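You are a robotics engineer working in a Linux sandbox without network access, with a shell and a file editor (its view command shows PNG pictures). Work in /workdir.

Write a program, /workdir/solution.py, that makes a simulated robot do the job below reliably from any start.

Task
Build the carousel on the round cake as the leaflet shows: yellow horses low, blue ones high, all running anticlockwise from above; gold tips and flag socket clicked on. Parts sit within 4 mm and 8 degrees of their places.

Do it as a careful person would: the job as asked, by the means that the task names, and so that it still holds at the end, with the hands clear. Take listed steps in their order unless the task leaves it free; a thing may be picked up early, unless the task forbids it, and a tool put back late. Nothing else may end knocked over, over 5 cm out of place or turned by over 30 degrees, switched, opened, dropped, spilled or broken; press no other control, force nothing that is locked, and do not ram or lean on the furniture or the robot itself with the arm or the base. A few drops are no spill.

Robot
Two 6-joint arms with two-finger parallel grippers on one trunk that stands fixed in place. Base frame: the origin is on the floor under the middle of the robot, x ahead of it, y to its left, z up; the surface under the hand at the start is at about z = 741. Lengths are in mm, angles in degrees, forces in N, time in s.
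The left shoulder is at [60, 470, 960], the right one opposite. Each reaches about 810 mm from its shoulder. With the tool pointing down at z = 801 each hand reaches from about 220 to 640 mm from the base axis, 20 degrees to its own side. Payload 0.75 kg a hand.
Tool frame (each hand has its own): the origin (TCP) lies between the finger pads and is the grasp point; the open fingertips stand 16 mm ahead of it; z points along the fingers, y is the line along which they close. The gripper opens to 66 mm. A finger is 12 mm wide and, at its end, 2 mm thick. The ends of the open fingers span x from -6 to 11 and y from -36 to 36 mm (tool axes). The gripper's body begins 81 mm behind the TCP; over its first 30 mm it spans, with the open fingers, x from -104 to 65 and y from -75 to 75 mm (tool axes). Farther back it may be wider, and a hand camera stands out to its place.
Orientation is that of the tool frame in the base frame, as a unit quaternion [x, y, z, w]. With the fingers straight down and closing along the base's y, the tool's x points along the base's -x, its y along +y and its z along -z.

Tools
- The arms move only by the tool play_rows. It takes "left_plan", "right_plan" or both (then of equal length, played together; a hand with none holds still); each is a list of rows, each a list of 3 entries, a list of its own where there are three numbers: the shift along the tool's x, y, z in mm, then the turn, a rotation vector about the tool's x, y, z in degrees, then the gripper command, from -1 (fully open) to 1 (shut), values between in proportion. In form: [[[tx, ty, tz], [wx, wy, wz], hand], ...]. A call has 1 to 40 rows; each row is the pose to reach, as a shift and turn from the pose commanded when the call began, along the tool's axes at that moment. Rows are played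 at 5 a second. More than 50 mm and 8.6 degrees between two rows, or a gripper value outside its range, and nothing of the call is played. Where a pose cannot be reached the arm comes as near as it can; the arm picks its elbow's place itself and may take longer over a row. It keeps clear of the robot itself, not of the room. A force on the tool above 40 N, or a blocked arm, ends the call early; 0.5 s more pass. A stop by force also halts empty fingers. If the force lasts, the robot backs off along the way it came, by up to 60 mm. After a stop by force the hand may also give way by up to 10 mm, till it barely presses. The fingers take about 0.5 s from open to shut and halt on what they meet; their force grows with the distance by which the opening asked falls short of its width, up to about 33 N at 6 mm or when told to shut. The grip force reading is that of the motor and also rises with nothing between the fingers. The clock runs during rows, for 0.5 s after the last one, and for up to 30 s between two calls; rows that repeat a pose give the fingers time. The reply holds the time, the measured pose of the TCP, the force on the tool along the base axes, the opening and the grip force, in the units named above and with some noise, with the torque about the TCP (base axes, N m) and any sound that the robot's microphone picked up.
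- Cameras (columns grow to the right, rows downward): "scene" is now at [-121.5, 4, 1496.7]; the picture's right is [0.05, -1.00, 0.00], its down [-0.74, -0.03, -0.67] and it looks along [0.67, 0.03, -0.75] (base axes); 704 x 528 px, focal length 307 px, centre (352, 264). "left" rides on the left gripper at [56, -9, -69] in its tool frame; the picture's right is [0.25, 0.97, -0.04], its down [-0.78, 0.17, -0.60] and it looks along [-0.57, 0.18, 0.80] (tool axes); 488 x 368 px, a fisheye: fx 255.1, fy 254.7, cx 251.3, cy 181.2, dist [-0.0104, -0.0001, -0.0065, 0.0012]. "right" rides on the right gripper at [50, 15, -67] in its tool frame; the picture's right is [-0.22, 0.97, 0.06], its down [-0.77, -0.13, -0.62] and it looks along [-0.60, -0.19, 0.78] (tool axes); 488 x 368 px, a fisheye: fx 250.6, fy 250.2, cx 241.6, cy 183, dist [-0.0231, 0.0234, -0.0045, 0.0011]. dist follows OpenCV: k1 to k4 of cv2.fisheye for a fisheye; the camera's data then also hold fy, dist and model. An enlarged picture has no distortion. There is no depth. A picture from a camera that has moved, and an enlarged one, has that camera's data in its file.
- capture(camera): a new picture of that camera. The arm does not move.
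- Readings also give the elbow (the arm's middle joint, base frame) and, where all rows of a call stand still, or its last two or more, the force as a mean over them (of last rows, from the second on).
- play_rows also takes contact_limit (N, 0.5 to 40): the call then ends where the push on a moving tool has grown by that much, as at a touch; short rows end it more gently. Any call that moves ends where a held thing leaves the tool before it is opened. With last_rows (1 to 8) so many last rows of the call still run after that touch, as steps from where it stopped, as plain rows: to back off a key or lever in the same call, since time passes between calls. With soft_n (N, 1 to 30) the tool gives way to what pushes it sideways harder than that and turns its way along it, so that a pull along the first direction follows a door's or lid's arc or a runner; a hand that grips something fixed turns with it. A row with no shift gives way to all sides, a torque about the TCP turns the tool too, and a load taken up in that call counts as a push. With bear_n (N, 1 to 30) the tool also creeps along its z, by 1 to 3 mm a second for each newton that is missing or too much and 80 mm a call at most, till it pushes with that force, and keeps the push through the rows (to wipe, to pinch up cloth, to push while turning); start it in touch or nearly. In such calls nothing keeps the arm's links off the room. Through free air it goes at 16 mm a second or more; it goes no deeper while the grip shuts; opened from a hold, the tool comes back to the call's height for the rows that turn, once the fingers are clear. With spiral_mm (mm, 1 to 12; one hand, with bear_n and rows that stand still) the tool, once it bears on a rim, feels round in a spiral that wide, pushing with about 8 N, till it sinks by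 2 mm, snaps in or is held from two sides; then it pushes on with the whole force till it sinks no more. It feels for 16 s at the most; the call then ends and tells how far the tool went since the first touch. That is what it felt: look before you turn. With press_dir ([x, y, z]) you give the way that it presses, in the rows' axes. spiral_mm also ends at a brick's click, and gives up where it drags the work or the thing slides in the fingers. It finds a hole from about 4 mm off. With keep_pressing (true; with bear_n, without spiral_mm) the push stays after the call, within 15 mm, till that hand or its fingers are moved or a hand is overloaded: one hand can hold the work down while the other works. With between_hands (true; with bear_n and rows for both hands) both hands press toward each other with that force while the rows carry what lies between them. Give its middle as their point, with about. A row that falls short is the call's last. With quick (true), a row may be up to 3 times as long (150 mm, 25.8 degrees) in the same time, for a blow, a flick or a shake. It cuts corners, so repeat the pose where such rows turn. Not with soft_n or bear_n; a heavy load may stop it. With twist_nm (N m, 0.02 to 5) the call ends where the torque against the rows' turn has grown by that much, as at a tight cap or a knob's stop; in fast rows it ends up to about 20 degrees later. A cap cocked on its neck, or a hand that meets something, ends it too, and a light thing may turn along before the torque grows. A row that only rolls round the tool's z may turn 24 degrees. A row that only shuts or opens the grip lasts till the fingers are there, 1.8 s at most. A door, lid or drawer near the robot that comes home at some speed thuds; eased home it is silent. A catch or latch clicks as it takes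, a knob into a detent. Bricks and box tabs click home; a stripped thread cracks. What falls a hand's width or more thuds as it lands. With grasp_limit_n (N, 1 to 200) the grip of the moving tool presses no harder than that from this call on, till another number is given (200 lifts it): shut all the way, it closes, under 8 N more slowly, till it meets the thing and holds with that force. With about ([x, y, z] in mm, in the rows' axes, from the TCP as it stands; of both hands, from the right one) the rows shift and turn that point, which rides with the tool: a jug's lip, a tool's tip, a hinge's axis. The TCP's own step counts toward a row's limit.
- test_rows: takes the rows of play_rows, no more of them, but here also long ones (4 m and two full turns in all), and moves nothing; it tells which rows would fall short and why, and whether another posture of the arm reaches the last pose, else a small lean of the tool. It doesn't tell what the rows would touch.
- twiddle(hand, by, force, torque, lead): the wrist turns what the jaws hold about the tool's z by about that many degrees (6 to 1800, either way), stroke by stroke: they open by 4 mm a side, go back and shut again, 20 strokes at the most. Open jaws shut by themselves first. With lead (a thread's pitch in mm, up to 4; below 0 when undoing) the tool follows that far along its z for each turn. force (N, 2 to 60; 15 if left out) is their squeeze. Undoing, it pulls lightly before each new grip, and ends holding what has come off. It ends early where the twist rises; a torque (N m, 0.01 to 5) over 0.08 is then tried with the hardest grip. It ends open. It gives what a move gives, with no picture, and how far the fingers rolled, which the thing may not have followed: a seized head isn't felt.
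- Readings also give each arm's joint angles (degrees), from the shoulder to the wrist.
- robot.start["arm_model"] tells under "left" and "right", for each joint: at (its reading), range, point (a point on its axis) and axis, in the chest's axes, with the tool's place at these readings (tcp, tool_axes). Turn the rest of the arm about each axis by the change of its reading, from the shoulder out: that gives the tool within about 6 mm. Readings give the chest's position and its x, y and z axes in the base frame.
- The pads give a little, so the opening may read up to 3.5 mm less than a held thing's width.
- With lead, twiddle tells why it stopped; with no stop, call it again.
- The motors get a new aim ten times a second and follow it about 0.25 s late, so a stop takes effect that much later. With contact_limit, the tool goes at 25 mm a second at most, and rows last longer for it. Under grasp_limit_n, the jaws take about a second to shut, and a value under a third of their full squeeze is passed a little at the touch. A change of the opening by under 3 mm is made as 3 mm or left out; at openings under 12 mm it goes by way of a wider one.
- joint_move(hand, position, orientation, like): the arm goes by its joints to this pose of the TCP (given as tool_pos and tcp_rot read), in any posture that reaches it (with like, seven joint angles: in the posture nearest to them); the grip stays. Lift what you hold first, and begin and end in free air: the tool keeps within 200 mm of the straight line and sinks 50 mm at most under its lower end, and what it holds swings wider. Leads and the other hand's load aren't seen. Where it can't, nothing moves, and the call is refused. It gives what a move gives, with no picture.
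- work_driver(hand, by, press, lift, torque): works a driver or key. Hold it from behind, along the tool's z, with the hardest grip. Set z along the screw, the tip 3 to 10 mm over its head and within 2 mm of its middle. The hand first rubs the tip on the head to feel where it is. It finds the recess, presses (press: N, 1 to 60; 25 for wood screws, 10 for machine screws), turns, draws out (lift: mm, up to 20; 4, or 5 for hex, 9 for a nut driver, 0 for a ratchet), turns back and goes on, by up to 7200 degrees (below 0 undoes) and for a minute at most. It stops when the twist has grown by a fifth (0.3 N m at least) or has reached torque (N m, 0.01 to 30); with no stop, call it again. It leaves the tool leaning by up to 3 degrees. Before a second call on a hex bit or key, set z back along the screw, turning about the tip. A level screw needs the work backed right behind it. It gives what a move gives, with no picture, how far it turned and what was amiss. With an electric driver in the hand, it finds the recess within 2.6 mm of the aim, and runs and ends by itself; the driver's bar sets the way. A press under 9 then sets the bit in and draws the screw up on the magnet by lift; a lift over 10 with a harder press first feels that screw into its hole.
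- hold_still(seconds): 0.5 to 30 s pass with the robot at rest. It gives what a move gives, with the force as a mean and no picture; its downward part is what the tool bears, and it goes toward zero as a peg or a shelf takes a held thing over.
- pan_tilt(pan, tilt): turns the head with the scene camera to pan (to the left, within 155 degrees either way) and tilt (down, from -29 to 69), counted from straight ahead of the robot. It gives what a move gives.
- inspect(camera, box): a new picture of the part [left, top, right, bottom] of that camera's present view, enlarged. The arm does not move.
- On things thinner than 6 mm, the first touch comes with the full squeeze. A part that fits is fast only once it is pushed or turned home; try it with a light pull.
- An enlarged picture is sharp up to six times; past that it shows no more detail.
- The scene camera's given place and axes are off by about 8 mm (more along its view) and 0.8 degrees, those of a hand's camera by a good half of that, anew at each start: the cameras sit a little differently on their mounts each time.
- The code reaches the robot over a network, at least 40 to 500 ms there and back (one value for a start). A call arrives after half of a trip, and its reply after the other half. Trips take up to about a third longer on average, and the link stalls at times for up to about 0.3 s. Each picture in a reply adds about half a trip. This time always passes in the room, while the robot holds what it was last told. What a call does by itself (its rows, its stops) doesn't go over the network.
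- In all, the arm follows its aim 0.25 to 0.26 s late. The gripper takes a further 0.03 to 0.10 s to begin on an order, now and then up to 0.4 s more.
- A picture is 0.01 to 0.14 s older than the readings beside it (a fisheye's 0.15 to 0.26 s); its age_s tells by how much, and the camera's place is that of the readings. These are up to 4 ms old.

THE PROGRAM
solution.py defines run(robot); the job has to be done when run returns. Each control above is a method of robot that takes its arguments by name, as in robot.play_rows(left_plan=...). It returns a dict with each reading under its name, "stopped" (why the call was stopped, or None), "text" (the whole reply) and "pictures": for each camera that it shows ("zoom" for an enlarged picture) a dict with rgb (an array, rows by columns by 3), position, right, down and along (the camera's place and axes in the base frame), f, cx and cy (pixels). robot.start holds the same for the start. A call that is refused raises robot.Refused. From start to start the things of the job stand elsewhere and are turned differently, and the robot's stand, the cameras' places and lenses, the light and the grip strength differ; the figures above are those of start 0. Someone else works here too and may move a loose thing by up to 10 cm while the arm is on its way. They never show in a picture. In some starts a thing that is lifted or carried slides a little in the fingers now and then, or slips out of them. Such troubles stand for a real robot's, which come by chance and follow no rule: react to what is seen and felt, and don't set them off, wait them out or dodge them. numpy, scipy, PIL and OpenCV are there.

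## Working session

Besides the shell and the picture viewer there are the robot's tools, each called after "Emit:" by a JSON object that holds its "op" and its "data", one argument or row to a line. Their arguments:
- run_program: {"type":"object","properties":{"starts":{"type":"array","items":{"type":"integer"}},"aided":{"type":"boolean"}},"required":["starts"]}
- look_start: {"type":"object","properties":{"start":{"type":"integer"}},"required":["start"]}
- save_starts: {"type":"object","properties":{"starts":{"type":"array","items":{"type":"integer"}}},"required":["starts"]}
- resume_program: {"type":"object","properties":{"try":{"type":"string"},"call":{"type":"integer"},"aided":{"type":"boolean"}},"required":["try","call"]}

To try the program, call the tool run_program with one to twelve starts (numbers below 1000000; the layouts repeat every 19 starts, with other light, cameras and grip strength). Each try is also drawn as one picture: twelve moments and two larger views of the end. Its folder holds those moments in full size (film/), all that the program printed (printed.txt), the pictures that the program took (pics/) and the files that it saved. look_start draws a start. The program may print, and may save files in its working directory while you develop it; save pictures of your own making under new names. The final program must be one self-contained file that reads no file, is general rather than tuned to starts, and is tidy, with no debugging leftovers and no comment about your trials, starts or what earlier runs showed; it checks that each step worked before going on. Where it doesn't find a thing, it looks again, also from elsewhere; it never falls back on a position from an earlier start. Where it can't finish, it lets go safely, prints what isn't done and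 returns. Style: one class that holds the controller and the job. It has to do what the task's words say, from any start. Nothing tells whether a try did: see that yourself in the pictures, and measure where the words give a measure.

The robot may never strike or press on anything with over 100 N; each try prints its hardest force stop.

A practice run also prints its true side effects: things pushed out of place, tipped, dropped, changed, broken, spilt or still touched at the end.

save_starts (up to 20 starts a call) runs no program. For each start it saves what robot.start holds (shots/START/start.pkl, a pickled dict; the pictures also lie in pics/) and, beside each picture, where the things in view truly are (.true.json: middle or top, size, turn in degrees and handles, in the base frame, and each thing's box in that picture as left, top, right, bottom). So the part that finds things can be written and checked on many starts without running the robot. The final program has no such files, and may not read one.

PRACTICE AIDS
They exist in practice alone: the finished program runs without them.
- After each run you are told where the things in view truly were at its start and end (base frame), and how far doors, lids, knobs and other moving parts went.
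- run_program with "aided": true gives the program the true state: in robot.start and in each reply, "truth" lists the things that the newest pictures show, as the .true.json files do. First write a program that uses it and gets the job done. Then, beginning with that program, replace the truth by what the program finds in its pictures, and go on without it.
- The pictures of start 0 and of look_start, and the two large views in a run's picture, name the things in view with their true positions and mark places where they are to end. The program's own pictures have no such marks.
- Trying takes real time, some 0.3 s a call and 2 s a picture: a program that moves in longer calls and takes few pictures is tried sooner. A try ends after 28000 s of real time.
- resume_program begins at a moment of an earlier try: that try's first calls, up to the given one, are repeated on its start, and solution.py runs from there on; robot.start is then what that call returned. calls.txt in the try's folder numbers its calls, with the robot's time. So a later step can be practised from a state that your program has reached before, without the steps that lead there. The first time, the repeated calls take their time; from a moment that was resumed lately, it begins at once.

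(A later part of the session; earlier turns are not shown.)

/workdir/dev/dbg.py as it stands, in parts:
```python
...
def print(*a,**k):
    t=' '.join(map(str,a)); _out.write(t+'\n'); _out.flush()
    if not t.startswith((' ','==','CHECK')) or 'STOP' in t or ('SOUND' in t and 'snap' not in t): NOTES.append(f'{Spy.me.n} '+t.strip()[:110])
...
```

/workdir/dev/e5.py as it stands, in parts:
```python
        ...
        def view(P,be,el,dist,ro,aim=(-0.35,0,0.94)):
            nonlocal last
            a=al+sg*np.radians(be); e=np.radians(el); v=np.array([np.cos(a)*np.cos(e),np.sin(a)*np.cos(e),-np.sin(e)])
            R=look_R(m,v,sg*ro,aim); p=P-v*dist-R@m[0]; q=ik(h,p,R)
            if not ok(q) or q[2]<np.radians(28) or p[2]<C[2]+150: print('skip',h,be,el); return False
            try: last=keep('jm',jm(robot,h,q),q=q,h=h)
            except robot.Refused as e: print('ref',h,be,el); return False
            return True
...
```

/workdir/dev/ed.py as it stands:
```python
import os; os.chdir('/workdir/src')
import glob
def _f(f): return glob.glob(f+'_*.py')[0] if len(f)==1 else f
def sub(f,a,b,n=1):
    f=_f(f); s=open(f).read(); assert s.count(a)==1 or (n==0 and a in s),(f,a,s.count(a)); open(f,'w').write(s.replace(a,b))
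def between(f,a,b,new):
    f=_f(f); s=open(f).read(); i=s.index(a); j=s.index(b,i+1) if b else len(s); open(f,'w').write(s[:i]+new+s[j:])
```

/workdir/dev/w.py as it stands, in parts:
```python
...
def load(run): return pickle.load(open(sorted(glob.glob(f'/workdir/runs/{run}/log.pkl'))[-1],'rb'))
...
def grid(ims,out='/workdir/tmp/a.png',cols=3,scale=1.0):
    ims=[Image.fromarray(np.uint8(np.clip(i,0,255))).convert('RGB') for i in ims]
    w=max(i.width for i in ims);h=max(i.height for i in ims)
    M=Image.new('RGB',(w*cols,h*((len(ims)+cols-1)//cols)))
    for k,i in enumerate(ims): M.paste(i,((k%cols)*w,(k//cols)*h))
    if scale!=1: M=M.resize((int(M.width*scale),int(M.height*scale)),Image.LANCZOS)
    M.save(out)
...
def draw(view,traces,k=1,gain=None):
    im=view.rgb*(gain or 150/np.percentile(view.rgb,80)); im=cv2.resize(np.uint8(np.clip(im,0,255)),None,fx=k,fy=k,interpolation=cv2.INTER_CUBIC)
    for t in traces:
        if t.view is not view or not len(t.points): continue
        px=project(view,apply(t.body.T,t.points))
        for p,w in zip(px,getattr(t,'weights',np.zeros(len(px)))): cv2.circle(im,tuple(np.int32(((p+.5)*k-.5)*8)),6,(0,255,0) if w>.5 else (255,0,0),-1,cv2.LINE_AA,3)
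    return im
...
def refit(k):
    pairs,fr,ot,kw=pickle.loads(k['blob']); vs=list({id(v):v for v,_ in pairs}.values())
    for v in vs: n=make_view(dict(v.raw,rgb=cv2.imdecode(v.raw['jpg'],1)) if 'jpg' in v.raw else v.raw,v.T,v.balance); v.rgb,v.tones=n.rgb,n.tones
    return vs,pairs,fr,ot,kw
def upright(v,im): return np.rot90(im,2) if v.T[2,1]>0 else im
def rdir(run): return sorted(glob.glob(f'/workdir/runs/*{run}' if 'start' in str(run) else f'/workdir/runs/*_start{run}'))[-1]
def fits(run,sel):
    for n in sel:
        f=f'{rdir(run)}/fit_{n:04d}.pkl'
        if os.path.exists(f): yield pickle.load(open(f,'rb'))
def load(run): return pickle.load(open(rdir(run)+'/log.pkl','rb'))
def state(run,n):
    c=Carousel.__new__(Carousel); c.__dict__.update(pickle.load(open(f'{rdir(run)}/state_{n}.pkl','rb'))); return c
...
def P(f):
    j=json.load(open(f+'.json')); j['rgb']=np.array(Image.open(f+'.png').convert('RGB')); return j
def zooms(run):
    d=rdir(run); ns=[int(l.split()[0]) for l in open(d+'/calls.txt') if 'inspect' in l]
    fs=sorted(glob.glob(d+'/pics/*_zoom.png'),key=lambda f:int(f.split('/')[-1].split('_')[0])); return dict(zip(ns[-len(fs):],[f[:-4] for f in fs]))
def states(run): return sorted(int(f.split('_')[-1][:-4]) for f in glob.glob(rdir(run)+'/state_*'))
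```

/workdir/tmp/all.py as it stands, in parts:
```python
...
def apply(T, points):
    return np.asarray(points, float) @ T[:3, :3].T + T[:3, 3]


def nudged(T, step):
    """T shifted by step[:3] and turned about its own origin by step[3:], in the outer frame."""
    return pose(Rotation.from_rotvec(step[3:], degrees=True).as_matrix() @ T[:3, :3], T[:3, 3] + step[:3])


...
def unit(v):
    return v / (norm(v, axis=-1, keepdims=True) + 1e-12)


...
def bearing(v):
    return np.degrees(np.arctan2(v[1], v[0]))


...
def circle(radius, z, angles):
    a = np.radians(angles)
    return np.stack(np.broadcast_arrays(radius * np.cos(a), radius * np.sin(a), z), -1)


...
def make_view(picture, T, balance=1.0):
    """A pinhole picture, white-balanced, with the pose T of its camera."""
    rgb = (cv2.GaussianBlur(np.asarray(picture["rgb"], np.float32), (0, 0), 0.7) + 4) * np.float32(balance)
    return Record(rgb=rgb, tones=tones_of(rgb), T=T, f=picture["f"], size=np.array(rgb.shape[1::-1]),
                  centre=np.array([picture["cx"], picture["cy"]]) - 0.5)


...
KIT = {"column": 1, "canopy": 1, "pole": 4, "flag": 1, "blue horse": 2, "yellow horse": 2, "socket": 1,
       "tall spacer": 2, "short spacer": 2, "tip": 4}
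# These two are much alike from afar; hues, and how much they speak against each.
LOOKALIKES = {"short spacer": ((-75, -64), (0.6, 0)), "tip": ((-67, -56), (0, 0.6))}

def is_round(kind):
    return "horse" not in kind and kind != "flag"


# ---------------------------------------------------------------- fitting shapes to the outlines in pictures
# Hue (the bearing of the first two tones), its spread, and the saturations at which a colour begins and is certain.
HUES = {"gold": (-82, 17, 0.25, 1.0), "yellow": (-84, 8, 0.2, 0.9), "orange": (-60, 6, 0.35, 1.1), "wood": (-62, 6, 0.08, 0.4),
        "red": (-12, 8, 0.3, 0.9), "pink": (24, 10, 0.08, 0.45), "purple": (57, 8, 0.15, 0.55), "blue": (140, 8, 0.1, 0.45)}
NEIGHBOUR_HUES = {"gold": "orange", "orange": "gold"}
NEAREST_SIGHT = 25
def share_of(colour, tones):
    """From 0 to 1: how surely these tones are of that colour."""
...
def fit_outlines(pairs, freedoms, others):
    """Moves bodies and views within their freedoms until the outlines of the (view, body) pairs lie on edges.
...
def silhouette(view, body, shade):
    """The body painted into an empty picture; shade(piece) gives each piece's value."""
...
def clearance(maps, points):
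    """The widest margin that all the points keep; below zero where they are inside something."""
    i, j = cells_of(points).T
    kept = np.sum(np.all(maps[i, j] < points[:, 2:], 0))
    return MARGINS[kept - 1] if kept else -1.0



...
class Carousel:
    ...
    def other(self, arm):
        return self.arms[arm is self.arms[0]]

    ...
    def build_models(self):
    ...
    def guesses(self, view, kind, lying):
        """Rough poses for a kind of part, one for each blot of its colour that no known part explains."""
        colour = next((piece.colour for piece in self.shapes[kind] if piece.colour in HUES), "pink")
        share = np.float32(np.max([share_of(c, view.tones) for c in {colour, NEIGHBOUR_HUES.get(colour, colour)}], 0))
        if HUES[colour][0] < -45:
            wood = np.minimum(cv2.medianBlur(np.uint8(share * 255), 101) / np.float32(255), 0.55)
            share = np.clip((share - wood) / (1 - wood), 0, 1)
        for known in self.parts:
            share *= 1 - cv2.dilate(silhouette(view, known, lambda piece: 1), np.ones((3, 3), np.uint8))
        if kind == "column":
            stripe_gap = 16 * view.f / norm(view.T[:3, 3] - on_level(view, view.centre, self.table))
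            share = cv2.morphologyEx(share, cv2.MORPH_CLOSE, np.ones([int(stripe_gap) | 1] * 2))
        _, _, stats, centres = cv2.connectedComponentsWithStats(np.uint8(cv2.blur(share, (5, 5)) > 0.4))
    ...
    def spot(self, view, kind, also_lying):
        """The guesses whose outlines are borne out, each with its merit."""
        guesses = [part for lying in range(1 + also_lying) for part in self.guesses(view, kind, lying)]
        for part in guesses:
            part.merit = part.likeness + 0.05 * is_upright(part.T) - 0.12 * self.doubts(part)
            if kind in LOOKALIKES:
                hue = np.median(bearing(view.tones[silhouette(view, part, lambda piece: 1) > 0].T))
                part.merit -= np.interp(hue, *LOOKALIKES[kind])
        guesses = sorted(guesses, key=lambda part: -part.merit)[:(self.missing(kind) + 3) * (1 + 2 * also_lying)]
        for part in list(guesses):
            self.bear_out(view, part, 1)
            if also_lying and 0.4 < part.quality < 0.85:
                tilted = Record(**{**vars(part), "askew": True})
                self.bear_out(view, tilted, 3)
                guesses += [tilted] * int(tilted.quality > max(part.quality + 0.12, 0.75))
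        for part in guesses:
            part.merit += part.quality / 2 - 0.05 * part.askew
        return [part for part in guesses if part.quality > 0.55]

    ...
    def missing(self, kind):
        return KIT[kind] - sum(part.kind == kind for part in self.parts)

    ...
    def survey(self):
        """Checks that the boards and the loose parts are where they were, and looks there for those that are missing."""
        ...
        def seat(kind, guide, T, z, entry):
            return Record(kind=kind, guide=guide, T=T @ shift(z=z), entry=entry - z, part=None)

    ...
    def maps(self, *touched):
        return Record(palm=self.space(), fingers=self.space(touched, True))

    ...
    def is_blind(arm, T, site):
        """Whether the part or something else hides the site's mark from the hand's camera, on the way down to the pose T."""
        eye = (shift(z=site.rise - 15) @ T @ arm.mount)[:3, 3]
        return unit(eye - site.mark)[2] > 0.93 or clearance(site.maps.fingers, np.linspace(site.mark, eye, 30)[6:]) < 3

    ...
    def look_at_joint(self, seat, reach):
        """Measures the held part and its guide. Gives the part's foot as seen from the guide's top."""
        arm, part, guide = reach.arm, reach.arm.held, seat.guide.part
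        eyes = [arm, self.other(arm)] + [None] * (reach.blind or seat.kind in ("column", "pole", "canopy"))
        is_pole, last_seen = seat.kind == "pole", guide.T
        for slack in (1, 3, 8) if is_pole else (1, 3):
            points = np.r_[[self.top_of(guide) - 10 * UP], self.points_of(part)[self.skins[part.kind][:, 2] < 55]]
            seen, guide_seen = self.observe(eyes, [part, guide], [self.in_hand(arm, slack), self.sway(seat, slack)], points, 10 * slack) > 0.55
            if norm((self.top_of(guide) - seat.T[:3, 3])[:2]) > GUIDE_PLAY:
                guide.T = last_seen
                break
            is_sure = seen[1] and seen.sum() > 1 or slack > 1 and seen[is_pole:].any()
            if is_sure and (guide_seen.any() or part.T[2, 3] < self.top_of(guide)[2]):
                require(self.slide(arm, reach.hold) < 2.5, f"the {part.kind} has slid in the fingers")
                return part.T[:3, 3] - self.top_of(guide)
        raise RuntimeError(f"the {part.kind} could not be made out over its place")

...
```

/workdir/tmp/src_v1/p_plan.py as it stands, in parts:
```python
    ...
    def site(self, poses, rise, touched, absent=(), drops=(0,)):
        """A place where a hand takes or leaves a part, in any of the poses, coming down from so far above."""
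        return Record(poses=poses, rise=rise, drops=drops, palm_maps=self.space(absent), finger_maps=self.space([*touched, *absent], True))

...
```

```bash
cd /workdir/dev; cat > k29.py <<'E'
from w import *
D=pickle.load(open('../tmp/hues.pkl','rb'))
cols={'canopy':(255,120,200),'pole':(120,120,0),'flag':(200,0,0),'blue horse':(0,120,255),'yellow horse':(230,220,0),'socket':(120,120,0),'tall spacer':(130,0,200),'short spacer':(255,110,0),'tip':(120,120,0),'wood':(0,0,0),'table':(0,170,0)}
def canvas():
    im=np.full((840,600,3),255,np.uint8)
    for g in np.arange(-2,1.5,.25): cv2.line(im,xy((g,-3)),xy((g,3)),(225,)*3 if g else (0,0,0)); cv2.line(im,xy((-3,g)),xy((3,g)),(225,)*3 if g else (0,0,0))
    return im
def xy(t): return int(210+300*t[0]),int(240-300*t[1])
A,B=canvas(),canvas()
for x in D:
    if len(x[5])>5: cv2.circle(A,xy(np.median(x[5],0)),2,cols[x[2]],-1)
def head_views(run,c,n0,n1):
    Z=zooms(run); return [make_view(P(Z[z]),c.scene_camera,c.balance['scene']) for z in Z if n0<z<=n1 and norm(np.array(P(Z[z])['position'])-c.scene_camera[:3,3])<60]
for run in sorted({x[0] for x in D}):
    n=states(run)[0]; c=state(run,n); c.build_models(); [setattr(b,"quality",0.1) for b in c.boards]; vs=head_views(run,c,n,n+9)[1+run.startswith('042'):][:2]; it=iter(vs); c.shoot=lambda *a:next(it); c.survey()
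    for p in c.parts:
        col=next((q.colour for q in p.pieces if q.colour in HUES),None); v=vs[int(p.T[1,3]<0)]
        if col and p.kind!='pole': cv2.circle(B,xy(np.median(v.tones[silhouette(v,p,lambda q:q.colour==col)>0],0)),2,cols[p.kind],-1)
    for v,b in zip(vs,c.boards):
        m=silhouette(v,b,lambda q:1)>0; cv2.circle(B,xy(np.median(v.tones[m],0)),2,cols['wood'],-1); cv2.circle(B,xy(np.median(v.tones[~m],0)),2,cols['table'],-1)
    for k in fits(run,[x[1] for x in D if x[0]==run and x[2]=='short spacer']):
        vs,pairs,*_=refit(k); v,p=pairs[0]; m=silhouette(v,p,lambda q:1); r=(cv2.dilate(m,np.ones((61,61)))>0)&~(cv2.dilate(m,np.ones((41,41)))>0)
        if r.any(): cv2.circle(A,xy(np.median(v.tones[r],0)),2,cols['wood'],-1)
grid([A,B],cols=2)
E
python k29.py
```

```text
(no output)
```

View /workdir/tmp/a.png

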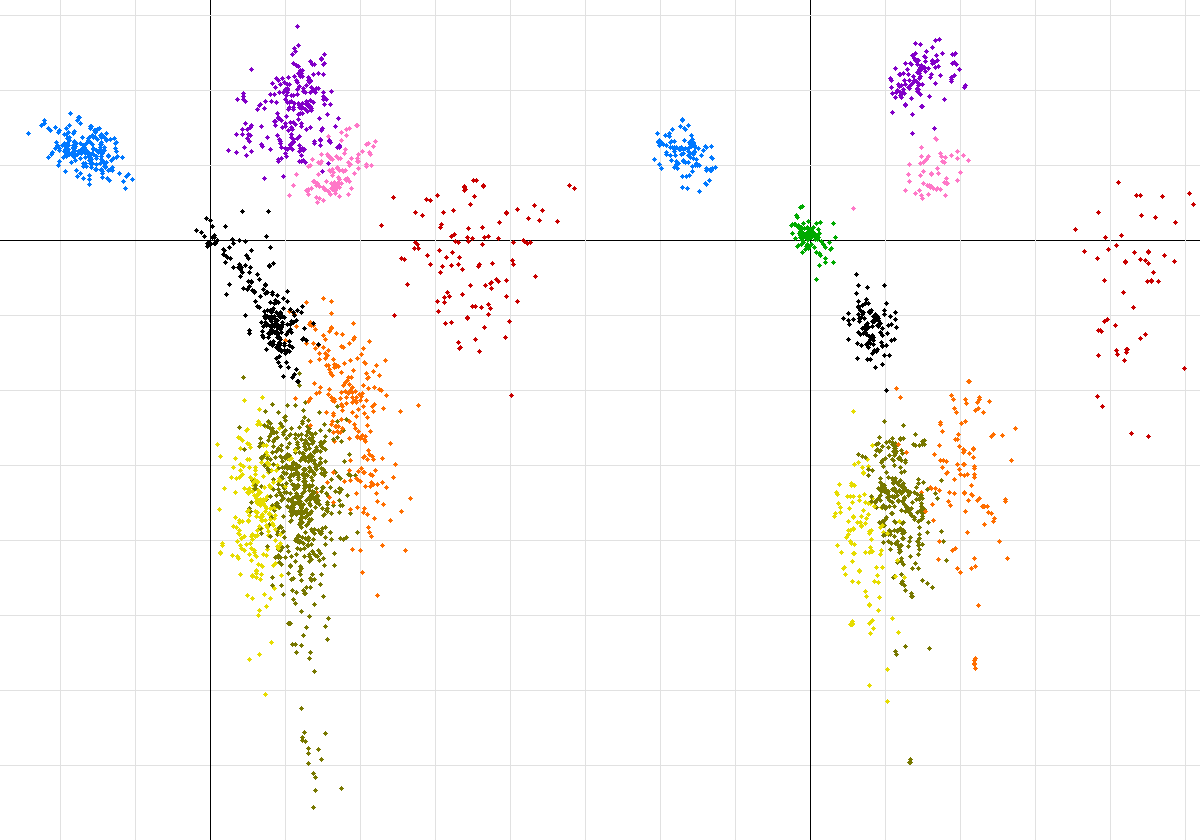

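```bash
cd /workdir/dev; cat > k30.py <<'E'
# compare colour models on recorded fits: k30.py part stride
from w import *
OLD=dict(HUES)
exec(open('variants.py').read())
runs=[r.split('/')[-1] for r in sorted(glob.glob('/workdir/runs/03[35]*')+glob.glob('/workdir/runs/04*'))][int(sys.argv[1])::2]
rng=np.random.default_rng(1); R=[]
for run in runs:
    ns=sorted(int(f[-8:-4]) for f in glob.glob(rdir(run)+'/fit_*'))
    for i,k in enumerate(fits(run,ns)):
        pairs=pickle.loads(k['blob'])[0]
        if not pairs or len(pairs)>6: continue
        kind=getattr(pairs[0][1],'kind','')
        if kind not in KINDS or i%KINDS[kind]: continue
        vs,pairs,fr,ot,kw=refit(k); things=[(t,t.T) for f in fr for t in f.things]; piv=[f.pivot for f in fr]; b=pairs[0][1]; row=[]
        kick=np.clip(rng.standard_normal(6)*1.4,-2.2,2.2); pts=np.concatenate([p.points for p in b.pieces])
        for V in VARIANTS:
            HUES.update(OLD); HUES.update(V); out=[]
            for d in (0,1):
                for t,T in things: t.T=T
                f=fr[0]; M=piv[0]@nudged(np.eye(4),d*kick*f.spread)@inv(piv[0]); f.pivot=M@piv[0]
                for t in f.things: t.T=M@t.T
                tr=fit_outlines(pairs,fr,ot); out.append((np.mean([t.quality for t in tr if t.body is b and t.count>12] or [np.nan]),apply(inv(pairs[0][0].T)@b.T,pts.mean(0))))
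            row.append(out)
        R.append((run,k['n'],kind,row))
pickle.dump(R,open(f'../tmp/cmp{sys.argv[1]}.pkl','wb'))
E
cat > k31.py <<'E'
from w import *
R=sum((pickle.load(open(f'../tmp/cmp{i}.pkl','rb')) for i in(0,1)),[])
for kind in KIT:
    r=[x for x in R if x[2]==kind]
    for j in range(len(r[0][3]) if r else 0):
        q=np.array([x[3][j][0][0] for x in r]); d=np.array([norm(x[3][j][0][1]-x[3][j][1][1]) for x in r]); dq=np.array([x[3][j][0][0]-x[3][j][1][0] for x in r]); e=np.array([norm(x[3][j][0][1]-x[3][0][0][1]) for x in r])
        print('%-13s v%d n%d q %.3f <.55:%d <.7:%d lost-lock:%d moved>1:%d'%(kind,j,len(r),np.nanmean(q),(q<.55).sum(),(q<.7).sum(),(dq>.2).sum(),(e>1).sum()),[(r[i][0][1:3]+'_'+r[i][0][9:],r[i][1],round(float(r[i][3][0][0][0]),2),round(float(q[i]),2)) for i in np.argsort(-e)[:4] if e[i]>1])
E
cat > variants.py <<'E'
KINDS={'short spacer':1,'tall spacer':3,'flag':2,'blue horse':4,'yellow horse':4,'canopy':3}
VARIANTS=[{},dict(yellow=(-82,11,.2,.9),orange=(-42,22,.15,.9),red=(-4,17,.3,.9),pink=(27,12,.08,.45),purple=(59,13,.15,.55),blue=(144,12,.1,.45))]
E
time (python k30.py 0 & python k30.py 1; wait); python k31.py
```

```text
canopy        v0 n189 q 0.872 <.55:0 <.7:2 lost-lock:1 moved>1:0 []
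canopy        v1 n189 q 0.874 <.55:0 <.7:1 lost-lock:1 moved>1:0 []
flag          v0 n219 q 0.932 <.55:1 <.7:3 lost-lock:20 moved>1:0 []
flag          v1 n219 q 0.947 <.55:1 <.7:1 lost-lock:19 moved>1:2 [('33_56', 1083, 0.9, 0.98), ('41_59', 950, 0.96, 0.96)]
blue horse    v0 n235 q 0.951 <.55:0 <.7:0 lost-lock:11 moved>1:0 []
blue horse    v1 n235 q 0.951 <.55:0 <.7:0 lost-lock:11 moved>1:0 []
yellow horse  v0 n235 q 0.921 <.55:2 <.7:3 lost-lock:11 moved>1:0 []
yellow horse  v1 n235 q 0.920 <.55:2 <.7:3 lost-lock:10 moved>1:2 [('40_44', 618, 0.83, 0.79), ('41_63', 584, 0.94, 0.85)]
tall spacer   v0 n297 q 0.968 <.55:0 <.7:1 lost-lock:1 moved>1:0 []
tall spacer   v1 n297 q 0.973 <.55:0 <.7:0 lost-lock:1 moved>1:2 [('42_89', 509, 0.91, 0.95), ('41_70', 421, 0.87, 0.93)]
short spacer  v0 n900 q 0.831 <.55:33 <.7:103 lost-lock:37 moved>1:0 []
short spacer  v1 n900 q 0.925 <.55:21 <.7:22 lost-lock:19 moved>1:55 [('33_106', 495, 0.64, 1.0), ('35_106', 470, 0.63, 0.98), ('42_84', 430, 0.02, 1.0), ('42_84', 438, 0.05, 1.0)]
real	7m2.203s
user	13m45.654s
sys	0m4.764s
```

```bash
cd /workdir/dev; cat > e1.py <<'E'
from ed import *
between('d','HUES = {"gold"','NEIGHBOUR_HUES','''HUES = {"gold": (-82, 17, 0.25, 1.0), "yellow": (-83, 9, 0.2, 0.9), "orange": (-42, 22, 0.15, 0.9), "wood": (-62, 6, 0.08, 0.4),
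        "red": (-4, 17, 0.3, 0.9), "pink": (27, 12, 0.08, 0.45), "purple": (59, 13, 0.15, 0.55), "blue": (144, 12, 0.1, 0.45)}
''')
sub('p',"return unit(eye - site.mark)[2] > 0.93 or clearance(site.maps.fingers, np.linspace(site.mark, eye, 30)[6:]) < 3","return bool(unit(eye - site.mark)[2] > 0.93 or clearance(site.maps.fingers, np.linspace(site.mark, eye, 30)[6:]) < 3)")
sub('q','''        eyes = [arm, self.other(arm)] + [None] * (reach.blind or seat.kind in ("column", "pole", "canopy"))
''','''        eyes = [arm, self.other(arm)] + ([None] if reach.blind or seat.kind in ("column", "pole", "canopy") else [])
''')
E
python e1.py; cd /workdir/dev; cat > variants.py <<'E'
KINDS={'tip':5,'socket':2,'pole':10}
VARIANTS=[{},dict(gold=(-76,20,.15,.9)),dict(gold=(-82,26,.2,1.1))]
E
time (python k30.py 0 & python k30.py 1; wait); python k31.py
```

```text
pole          v0 n176 q 0.979 <.55:0 <.7:2 lost-lock:2 moved>1:0 []
pole          v1 n176 q 0.983 <.55:0 <.7:2 lost-lock:2 moved>1:3 [('42_84', 229, 1.0, 1.0), ('42_87', 225, 0.99, 0.99), ('40_124', 286, 0.92, 0.93)]
pole          v2 n176 q 0.981 <.55:0 <.7:2 lost-lock:2 moved>1:2 [('42_87', 225, 0.99, 0.99), ('40_124', 286, 0.92, 0.93)]
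socket        v0 n207 q 0.896 <.55:8 <.7:10 lost-lock:1 moved>1:0 []
socket        v1 n207 q 0.927 <.55:8 <.7:9 lost-lock:1 moved>1:9 [('33_53', 1040, 0.85, 0.91), ('33_106', 1059, 0.98, 0.97), ('41_70', 911, 0.91, 0.96), ('42_82', 1117, 0.99, 0.97)]
socket        v2 n207 q 0.911 <.55:8 <.7:9 lost-lock:1 moved>1:1 [('42_82', 1126, 0.92, 0.97)]
tip           v0 n318 q 0.891 <.55:10 <.7:16 lost-lock:11 moved>1:0 []
tip           v1 n318 q 0.920 <.55:7 <.7:8 lost-lock:9 moved>1:28 [('41_59', 724, 0.83, 0.88), ('35_103', 815, 0.87, 0.92), ('41_77', 836, 0.54, 0.79), ('41_75', 902, 0.32, 0.44)]
tip           v2 n318 q 0.909 <.55:7 <.7:11 lost-lock:10 moved>1:19 [('35_103', 815, 0.87, 0.85), ('41_75', 902, 0.32, 0.41), ('33_40', 784, 0.97, 0.95), ('35_102', 892, 0.97, 0.96)]
real	3m24.250s
user	6m40.454s
sys	0m2.183s
```

```bash
cd /workdir/dev; cat > k32.py <<'E'
from w import *
OLD=dict(HUES); exec(open('variants.py').read()); ims=[]
for a in sys.argv[1:]:
    run,n=a.split(':')
    for V in VARIANTS[:2]:
        HUES.update(OLD); HUES.update(V)
        vs,pairs,fr,ot,kw=refit(next(fits(run,[int(n)]))); tr=fit_outlines(pairs,fr,ot); print(a,[round(float(t.quality),2) for t in tr],pairs[0][1].T[:3,3]-pairs[-1][1].T[:3,3])
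        for v in (vs*2)[:2]: ims.append(cv2.resize(np.ascontiguousarray(upright(v,draw(v,tr))),(488,488)))
grid(ims,cols=4,scale=.62)
E
python k32.py 041_start59:724 035_start103:815 041_start77:836 041_start75:902
```

```text
041_start59:724 [0.83] [0. 0. 0.]
041_start59:724 [0.88] [0. 0. 0.]
035_start103:815 [0.87] [0. 0. 0.]
035_start103:815 [0.92] [0. 0. 0.]
041_start77:836 [0.51, 0.71, 0.42] [0. 0. 0.]
041_start77:836 [0.78, 0.89, 0.7] [0. 0. 0.]
041_start75:902 [0.57, 0.07] [0. 0. 0.]
041_start75:902 [0.83, 0.05] [0. 0. 0.]
```

View /workdir/tmp/a.png

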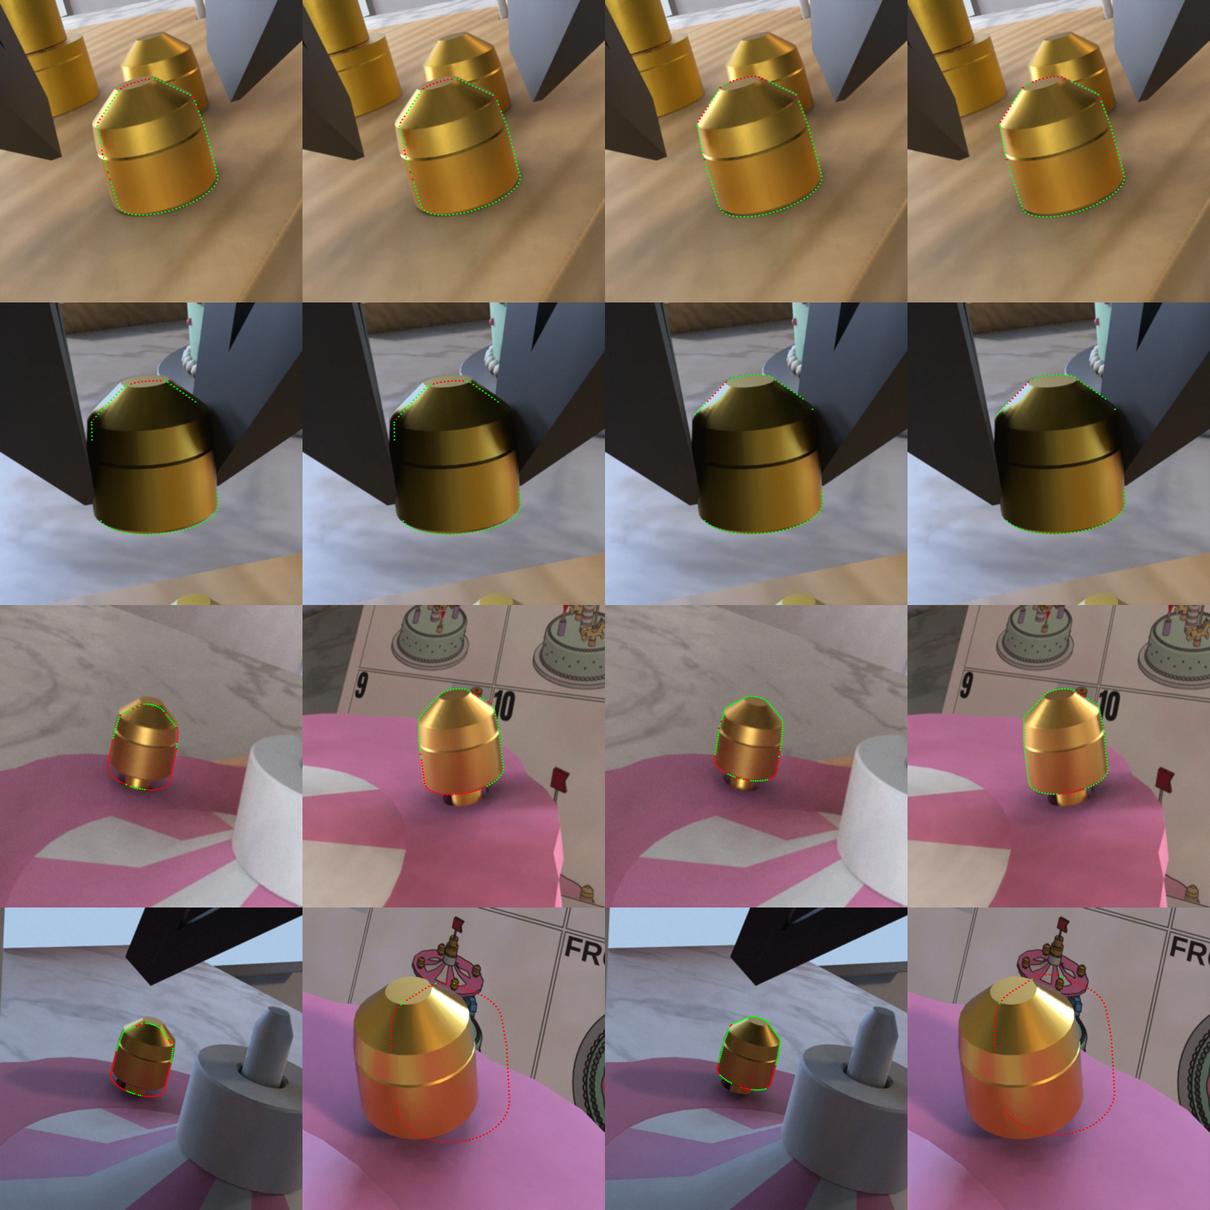

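```bash
cd /workdir/dev; cat > variants.py <<'E'
KINDS={'tip':5,'socket':2,'pole':6}
VARIANTS=[dict(gold=(-76,20,.15,.9)),dict(gold=(-70,26,.1,.9)),dict(gold=(-74,36,.05,1.0)),dict(gold=(-80,50,.0,1.0))]
E
time (python k30.py 0 & python k30.py 1; wait); python k31.py
```

```text
pole          v0 n283 q 0.978 <.55:0 <.7:5 lost-lock:1 moved>1:0 []
pole          v1 n283 q 0.979 <.55:0 <.7:6 lost-lock:1 moved>1:3 [('35_124', 208, 0.85, 0.82), ('35_124', 246, 0.71, 0.69), ('40_44', 244, 0.98, 0.99)]
pole          v2 n283 q 0.979 <.55:0 <.7:6 lost-lock:1 moved>1:3 [('35_124', 208, 0.85, 0.81), ('35_124', 246, 0.71, 0.66), ('40_44', 244, 0.98, 0.99)]
pole          v3 n283 q 0.980 <.55:0 <.7:5 lost-lock:1 moved>1:3 [('35_124', 208, 0.85, 0.8), ('35_124', 246, 0.71, 0.65), ('40_44', 244, 0.98, 1.0)]
socket        v0 n207 q 0.927 <.55:8 <.7:9 lost-lock:0 moved>1:0 []
socket        v1 n207 q 0.934 <.55:8 <.7:9 lost-lock:0 moved>1:5 [('40_67', 1005, 0.87, 0.9), ('35_124', 1203, 0.9, 0.93), ('35_102', 952, 0.94, 0.97), ('35_102', 945, 0.95, 0.97)]
socket        v2 n207 q 0.936 <.55:8 <.7:9 lost-lock:0 moved>1:9 [('40_67', 1005, 0.87, 0.9), ('35_124', 1203, 0.9, 0.94), ('35_102', 952, 0.94, 0.99), ('40_124', 984, 0.81, 0.82)]
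socket        v3 n207 q 0.938 <.55:8 <.7:9 lost-lock:0 moved>1:10 [('40_67', 1005, 0.87, 0.91), ('40_124', 984, 0.81, 0.94), ('41_72', 1230, 0.95, 0.96), ('35_124', 1203, 0.9, 0.95)]
tip           v0 n318 q 0.920 <.55:7 <.7:8 lost-lock:7 moved>1:0 []
tip           v1 n318 q 0.931 <.55:5 <.7:5 lost-lock:7 moved>1:9 [('41_73', 725, 0.94, 0.93), ('35_58', 820, 0.94, 0.93), ('40_66', 694, 0.99, 0.99), ('35_60', 770, 1.0, 0.99)]
tip           v2 n318 q 0.935 <.55:5 <.7:7 lost-lock:7 moved>1:18 [('42_83', 747, 0.8, 0.96), ('33_40', 784, 0.96, 0.95), ('41_73', 725, 0.94, 0.94), ('40_124', 845, 0.92, 0.92)]
tip           v3 n318 q 0.936 <.55:5 <.7:7 lost-lock:7 moved>1:19 [('41_59', 724, 0.88, 0.82), ('42_83', 747, 0.8, 0.98), ('33_40', 784, 0.96, 0.95), ('41_73', 725, 0.94, 0.94)]
real	5m43.681s
user	11m10.292s
sys	0m2.135s
```

```bash
cd /workdir/dev; grep -n -A2 "^HUES" ../src/d_fit.py; cat > e1.py <<'E'
from ed import *
sub('d','"gold": (-82, 17, 0.25, 1.0)','"gold": (-72, 25, 0.1, 0.9)')
E
python e1.py; cd /workdir/dev; cat > k25.py <<'E'
from w import *
import re
def head_views(run,c,n0,n1):
    Z=zooms(run); return [make_view(P(Z[z]),c.scene_camera,c.balance['scene']) for z in Z if n0<z<=n1 and norm(np.array(P(Z[z])['position'])-c.scene_camera[:3,3])<60]
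runs=[r.split('/')[-1] for r in sorted(glob.glob('/workdir/runs/03[35]*')+glob.glob('/workdir/runs/04*'))][int(sys.argv[1])::2]
S=[]
for run in runs:
    if run in('033_start117','035_start62'): continue
    T=[];kind=None
    for l in open(rdir(run)+'/debug.txt'):
        m=re.match(r'== \d+ (.*) (left|right) cost',l)
        if m: kind=m[1]
        m=re.match(r'  p \d+ \[(.*?)\]',l)
        if m: T.append((kind,np.array(m[1].split(),float)))
    T+=[(p.kind,p.T[:3,3]) for p in state(run,states(run)[1]).parts if run!='041_start77']
    n=states(run)[0]; c=state(run,n); c.build_models(); [setattr(b,"quality",0.1) for b in c.boards]; vs=head_views(run,c,n,n+10)[1+run.startswith('042'):][:2]; it=iter(vs); c.shoot=lambda *a:next(it); t=time.time(); c.survey(); o=[]
    wrong=[(p.kind,p.T[:2,3].round(),round(getattr(p,'merit',9),2)) for p in c.parts if not any(k==p.kind and norm(x[:2]-p.T[:2,3])<5 for k,x in T)]
    for p in c.parts:
        v=vs[int(p.T[1,3]<0)]
        if hasattr(p,'merit'): S.append((run,p.kind,p.likeness,p.quality,p.merit,np.median(v.tones[silhouette(v,p,lambda q:1)>0],0)))
    miss={k:c.missing(k) for k in KIT if c.missing(k)}
    if miss or wrong: print(run,miss,wrong)
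pickle.dump(S,open(f'../tmp/sv{sys.argv[1]}.pkl','wb'))
E
cat > sv.sh <<'E'
python k25.py 0 > ../tmp/o0.txt 2>&1 & python k25.py 1 > ../tmp/o1.txt 2>&1; wait; cat ../tmp/o[01].txt | sed 's/array//g;s/np.float..//g' | cut -c1-170
python - <<'F'
import pickle,numpy as np
np.set_printoptions(precision=2,suppress=True)
S=sum((pickle.load(open(f'../tmp/sv{i}.pkl','rb')) for i in(0,1)),[])
for k in dict.fromkeys(s[1] for s in S):
    d=[s for s in S if s[1]==k]; print('%-13s'%k,*[f'{n}{np.percentile([s[i] for s in d],[0,5,50])}' for n,i in(('like',2),('q',3),('merit',4))],'a',np.percentile([s[5][0] for s in d],[0,3,50,97,100]))
F
E
sh sv.sh; python - <<'E'
import pickle,numpy as np
np.set_printoptions(precision=2,suppress=True)
D=pickle.load(open('../tmp/hues.pkl','rb')); S=sum((pickle.load(open(f'../tmp/sv{i}.pkl','rb')) for i in(0,1)),[])
for w in(0,.1,.2,.3):
  for k in('tip','short spacer'):
    h=np.array([np.median(x[4],0) for x in D if x[2]==k]); s=np.array([x[5] for x in S if x[1]==k]); print(w,k,np.percentile(h@[1,w,0],[0,2,50,98,100]),np.percentile(s@[1,w,0],[0,2,50,98,100]))
E
```

```text
5:HUES = {"gold": (-82, 17, 0.25, 1.0), "yellow": (-83, 9, 0.2, 0.9), "orange": (-42, 22, 0.15, 0.9), "wood": (-62, 6, 0.08, 0.4),
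6-        "red": (-4, 17, 0.3, 0.9), "pink": (27, 12, 0.08, 0.45), "purple": (59, 13, 0.15, 0.55), "blue": (144, 12, 0.1, 0.45)}
7-NEIGHBOUR_HUES = {"gold": "orange", "orange": "gold"}
035_start57 {} [('tip', ([442., 383.]), (1.24)), ('short spacer', ([ 362., -173.]), (0.57))]
035_start61 {} [('short spacer', ([ 280., -388.]), (0.81)), ('tip', ([565., 275.]), (1.18))]
041_start74 {'short spacer': 1} [('tip', ([529., 272.]), (1.36))]
041_start76 {'short spacer': 1} [('tip', ([466., 427.]), (0.86))]
canopy        like[0.47 0.47 0.58] q[0.87 0.89 0.98] merit[0.95 1.01 1.12] a [0.12 0.31 0.4  0.49 0.51]
blue horse    like[0.6  0.65 0.71] q[0.66 0.87 0.99] merit[1.08 1.14 1.24] a [-0.52 -0.51 -0.42 -0.33 -0.32]
yellow horse  like[0.52 0.65 0.75] q[0.57 0.83 0.97] merit[0.85 1.15 1.28] a [0.08 0.09 0.18 0.29 0.32]
socket        like[0.65 0.72 0.83] q[0.97 0.99 1.  ] merit[1.2  1.26 1.38] a [0.19 0.26 0.32 0.44 0.45]
tall spacer   like[0.71 0.78 0.85] q[0.84 0.95 1.  ] merit[1.18 1.32 1.4 ] a [0.27 0.28 0.36 0.49 0.52]
short spacer  like[0.54 0.62 0.77] q[0.65 0.94 1.  ] merit[0.57 1.1  1.3 ] a [0.28 0.32 0.52 0.66 0.7 ]
tip           like[0.64 0.71 0.77] q[0.84 0.87 0.98] merit[0.86 1.17 1.3 ] a [0.16 0.22 0.29 0.39 0.68]
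0 tip [0.13 0.19 0.31 0.47 0.51] [0.16 0.21 0.29 0.41 0.68]
0 short spacer [0.37 0.4  0.56 0.71 0.76] [0.28 0.3  0.52 0.66 0.7 ]
0.1 tip [0.05 0.1  0.22 0.37 0.41] [0.09 0.12 0.2  0.33 0.57]
0.1 short spacer [0.28 0.33 0.47 0.6  0.65] [0.2  0.25 0.44 0.58 0.64]
0.2 tip [-0.03 -0.    0.11  0.28  0.31] [0.02 0.04 0.12 0.25 0.46]
0.2 short spacer [0.19 0.24 0.39 0.52 0.59] [0.11 0.18 0.37 0.51 0.58]
0.3 tip [-0.11 -0.1   0.02  0.19  0.23] [-0.06 -0.05  0.03  0.18  0.35]
0.3 short spacer [0.1  0.13 0.31 0.45 0.52] [0.03 0.1  0.3  0.45 0.52]
```

```bash
cd /workdir/dev; cat > e1.py <<'E'
from ed import *
between('c','# These two are much alike','\n\n\ndef is_round','''# These two are much alike from afar; degrees of redness, and how much they speak against each.
LOOKALIKES = {"short spacer": ((0.03, 0.31), (0.6, 0)), "tip": ((0.19, 0.47), (0, 0.6))}''')
sub('o','''                hue = np.median(bearing(view.tones[silhouette(view, part, lambda piece: 1) > 0].T))
                part.merit -= np.interp(hue, *LOOKALIKES[kind])
''','''                redness = np.median(view.tones[silhouette(view, part, lambda piece: 1) > 0] @ [1, 0.2, 0])
                part.merit -= np.interp(redness, *LOOKALIKES[kind])
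''')
sub('o',"np.float32(np.max([share_of(c, view.tones) for c in {colour, NEIGHBOUR_HUES.get(colour, colour)}], 0))","np.float32(share_of(colour, view.tones))")
sub('o',"if HUES[colour][0] < -45:",'if colour in ("gold", "yellow", "orange"):')
sub('d','NEIGHBOUR_HUES = {"gold": "orange", "orange": "gold"}\n','')
E
python e1.py; cd /workdir/dev; sh sv.sh
```

```text
035_start57 {'tip': 1} []
041_start76 {'tip': 1} []
042_start82 {} [('tip', ([ 403., -229.]), (1.25)), ('short spacer', ([ 394., -293.]), (0.84))]
canopy        like[0.47 0.47 0.58] q[0.87 0.89 0.98] merit[0.95 1.01 1.12] a [0.12 0.31 0.4  0.49 0.51]
blue horse    like[0.6  0.65 0.71] q[0.66 0.87 0.99] merit[1.08 1.14 1.24] a [-0.52 -0.51 -0.42 -0.33 -0.32]
yellow horse  like[0.52 0.65 0.75] q[0.57 0.83 0.97] merit[0.85 1.15 1.28] a [0.08 0.09 0.18 0.29 0.32]
socket        like[0.65 0.73 0.83] q[0.97 0.99 1.  ] merit[1.2  1.26 1.38] a [0.19 0.26 0.32 0.44 0.45]
tall spacer   like[0.71 0.78 0.85] q[0.84 0.95 1.  ] merit[1.18 1.32 1.4 ] a [0.27 0.28 0.36 0.49 0.52]
short spacer  like[0.55 0.7  0.83] q[0.77 0.95 1.  ] merit[0.83 1.2  1.35] a [0.3  0.36 0.52 0.66 0.7 ]
tip           like[0.64 0.71 0.77] q[0.84 0.87 0.98] merit[1.08 1.19 1.3 ] a [0.16 0.22 0.28 0.38 0.42]
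```

```bash
cd /workdir/runs; awk '/== 1[5-7][0-9] pole/,/== 2[0-9][0-9] pole/' 042_start87/debug.txt | cut -c1-170 | tail -22; grep -B8 -A3 thud 042_start83/debug.txt | cut -c1-170; grep -B8 -A12 "has slid" 042_start81/debug.txt | cut -c1-170 | head -14; grep -B6 "STOP 787" 042_start82/debug.txt | cut -c1-200;  grep -B12 -A8 "canopy: the right arm" 042_start82/debug.txt | cut -c1-170
```

```text
== 152 pole left cost 1.8 tilt 50 at [544. 231. 752.] cpu 5.6
  p 155 [543.9 230.8 751.9] [-0.2  0.   0.1  0.   0.   0. ] [1.]
  p 159 [542.4 230.1 751.9] [-0.1  0.1  0.6  0.  -0.  -0. ] [1.]
 took 164 1.1 [ 1.1  1.3 -1.4  0.5  0.8 -0.1] [0.98]
  j 172 [  2.9 -10.3  19.3] [-4.7  7.2] [1. 1. 1. 0. 1. 1.] [ 5.2  0.9 -6.8 -0.2 -7.3 -0.5] g0.3
pole: the pole has slid in the fingers
 took 180 1.1 [ 7.1  0.6 -7.1 -0.4 -8.2 -0.8] [1.]
 took 189 1.0 [ 7.5  0.5 -7.6 -0.4 -8.  -1. ] [0.82]
 took 191 1.0 [ 7.7  0.4 -8.  -0.6 -8.4 -1.1] [1.]
  down 196 [567. 230. 923.]
  vb 1.03 1.01
lose pole [556. 229. 751.] survey
 survey 201 {'pole': 1} cpu 1.8
spot pole [524. 228. 774.] up 0.0 like 0.45 q 0.70 merit 0.81
  cand pole [666. 221. 774.] up 0.0 like 0.45 q 0.70 merit 0.81
  cand pole [528. 228. 774.] up 0.0 like 0.44 q 0.68 merit 0.77
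  cand pole [669. 221. 774.] up 0.0 like 0.44 q 0.68 merit 0.77
search pole missing 0 cpu 2.4
== 214 pole left cost 1.8 tilt 55 at [541. 344. 752.] cpu 8.5
  vb 1.03 1.12
== 325 short spacer left cost 2.4 tilt 38 at [440. 391. 756.] cpu 7.4
  p 328 [441.  390.9 756.4] [-0.3 -0.1  0.2 -0.   0.1  0. ] [0.85]
  p 332 [441.4 390.8 756.4] [-0.5 -0.1  0.1  0.   0.1  0. ] [0.8]
 took 336 15.2 [-0.4 -0.2 -1.   0.2  0.6 -0.3] [0.82]
  j 340 [ 1.5 -1.5 16.8] [-1.3  0.5] [0.8 0.9 1.  1. ] [-0.8 -0.1 -0.2 -0.  -0.4 -0.1] g3.4
  j 343 [0.4 0.4 4.5] [-1.7  0.4] [0.7 1.  1.  1. ] [-0.5 -0.1 -0.7 -0.  -0.4  0.1] g3.4
  j 346 [-0.7  0.2 -5.2] [-1.8  0.6] [0.7 1.  1.  1. ] [-0.4 -0.2 -0.9  0.1 -0.5  0.2] g3.3
  SOUND 348 heard: thud
  end 351 [ 0.6 -0.3  1.2  0.2 -0.1  0. ] [1. 1.] ([506.0, 5.0, 810.0], 0, -15.0, [803.0, 817.0])
CHECKPOINT short spacer 351 721.4
  vb 1.03 1.12
  j 536 [ 0.9 -0.4 -6.8] [-0.6 -0.1] [1.  0.9 0.9 1. ] [ 0.9 -0.1  0.6 -0.4  0.1 -0.1] g1.2
  end 544 [ 0.2  0.3  0.1  0.1  0.4 -0. ] [1.  0.7] ([527.0, 53.0, 852.0], 0, 73.0, [829.0, 874.0])
CHECKPOINT yellow horse 544 1008.4
  vb 1.03 1.1
== 551 yellow horse left cost 4.3 tilt 0 at [409. 412. 771.] cpu 0.3
  p 554 [410.  411.8 770.8] [-0.6 -0.1 -0.3  0.2  0.1  0. ] [0.98]
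  p 558 [409.9 411.7 770.8] [-0.6 -0.1  0.3  0.2  0.1  0. ] [1.]
 took 562 11.8 [-1.2 -0.1 -1.1 -0.4 -0.1  0.6] [0.99]
yellow horse: the yellow horse has slid in the fingers
 took 570 11.8 [  1.3  -1.4  -3.   -2.6 -17.9  -0.7] [0.73]
 took 576 11.8 [  0.9  -1.   -1.1  -2.6 -25.7   0.4] [0.79]
 Traceback (most recent call last):
  File "solution.py", line 2113, in run
    experiment(c)
== 777 canopy right cost 1.6 tilt 44 at [ 570. -330.  758.] cpu 0.9
  p 780 [ 569.2 -329.9  757.7] [ 0.3  0.1  0.5  0.  -0.1 -0. ] [0.98]
  p 784 [ 569.2 -330.   757.7] [ 0.3  0.2  0.7  0.  -0.1  0. ] [0.98]
  STOP 787 stopped in row 6 (right hand): the held thing left the tool; the commanded pose is now the measured one
== 793 canopy right cost 1.6 tilt 44 at [ 571. -330.  757.] cpu 0.8
  p 796 [ 570.5 -330.6  757.4] [ 0.4  0.2  0.4 -0.  -0.1  0. ] [0.99]
  p 800 [ 570.6 -330.6  757.3] [ 0.3  0.2  0.6 -0.  -0.2  0. ] [0.98]
 took 805 26.5 [ 0.8 -1.1  1.6 -0.4 -0.8  0.3] [0.9]
  j 810 [-1.3  0.6 13.8] [0.5 0.4] [0.9 0.9 0.6 0.  1.  1. ] [ 0.8 -1.2  1.7 -0.4 -0.8  0.4] g0.4
  j 814 [-0.1 -0.7  1.6] [0.5 0.6] [0.9 0.9 0.6 0.  1.  1. ] [ 0.8 -1.4  1.7 -0.5 -0.9  0.4] g0.4
  j 818 [ 0.1 -1.2 -7.8] [0.5 0.8] [0.9 0.9 0.6 0.  1.  1. ] [ 0.8 -1.4  1.7 -0.5 -0.8  0.4] g0.4
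  j 822 [ -0.2  -0.5 -30.2] [-0.1  0.3] [0.9 1.  0.7 0.  1.  1. ] [ 0.8 -1.4  1.6 -0.5 -0.9  0.4] g0.6
  j 827 [  0.9  -1.9 -42.2] [-2.1  3. ] [0.9 1.  0.6 0.  1.  1. ] [ 0.3 -1.1  1.5  1.5 -1.9 -2.2] g1.1
  j 838 [  0.8  -2.1 -42.2] [-1.4  3.6] [0.9 0.9 0.6 0.  1.  1. ] [ 0.1 -1.6  1.4  0.6 -1.6 -3.9] g1.7
  j 849 [  0.2  -2.3 -41.7] [-1.2  4. ] [0.9 1.  0.6 0.  0.9 1. ] [-0.1 -1.3  1.2  0.5 -0.8 -4.7] g2.2
  j 860 [  0.2  -2.1 -42. ] [-2.2  3.9] [0.9 1.  0.7 0.  1.  1. ] [-0.1 -0.9  1.   0.9 -2.3 -4.4] g2.0
canopy: the right arm found no free way
  end 881 [-0.7  1.9 12.3 -5.  -2.4  2.8] [0.9 0.9 0.9] ([504.0, -27.0, 934.0], 6, 74.0, [902.0, 966.0])
  p 889 [511.7 -34.9 912.6] [ 0.2  0.  -0.1  0.  -0.  -0. ] [0.95]
  p 893 [511.5 -34.8 912.6] [ 0.5 -0.2 -0.1 -0.  -0.  -0. ] [0.97]
  j 899 [  0.4  -0.1 -34.6] [ 0.2 -0.3] [1.  0.9 0.9 0.  0.9 1. ] [-1.9 -0.7  1.7 -0.2 -0.5 -0.1] g1.8
  j 904 [ -0.3  -0.1 -48.1] [ 0.1 -0.3] [1.  1.  0.9 1.  0.9 1. ] [-1.8 -0.9  2.  -0.2 -0.6  0. ] g1.7
corrected canopy
  end 909 [-0.3 -0.6 -0.6  0.3  0.2  0.6] [0.8 0.9] ([506.0, -32.0, 922.0], 0, 72.0, [900.0, 944.0])
CHECKPOINT canopy 909 1618.7
```

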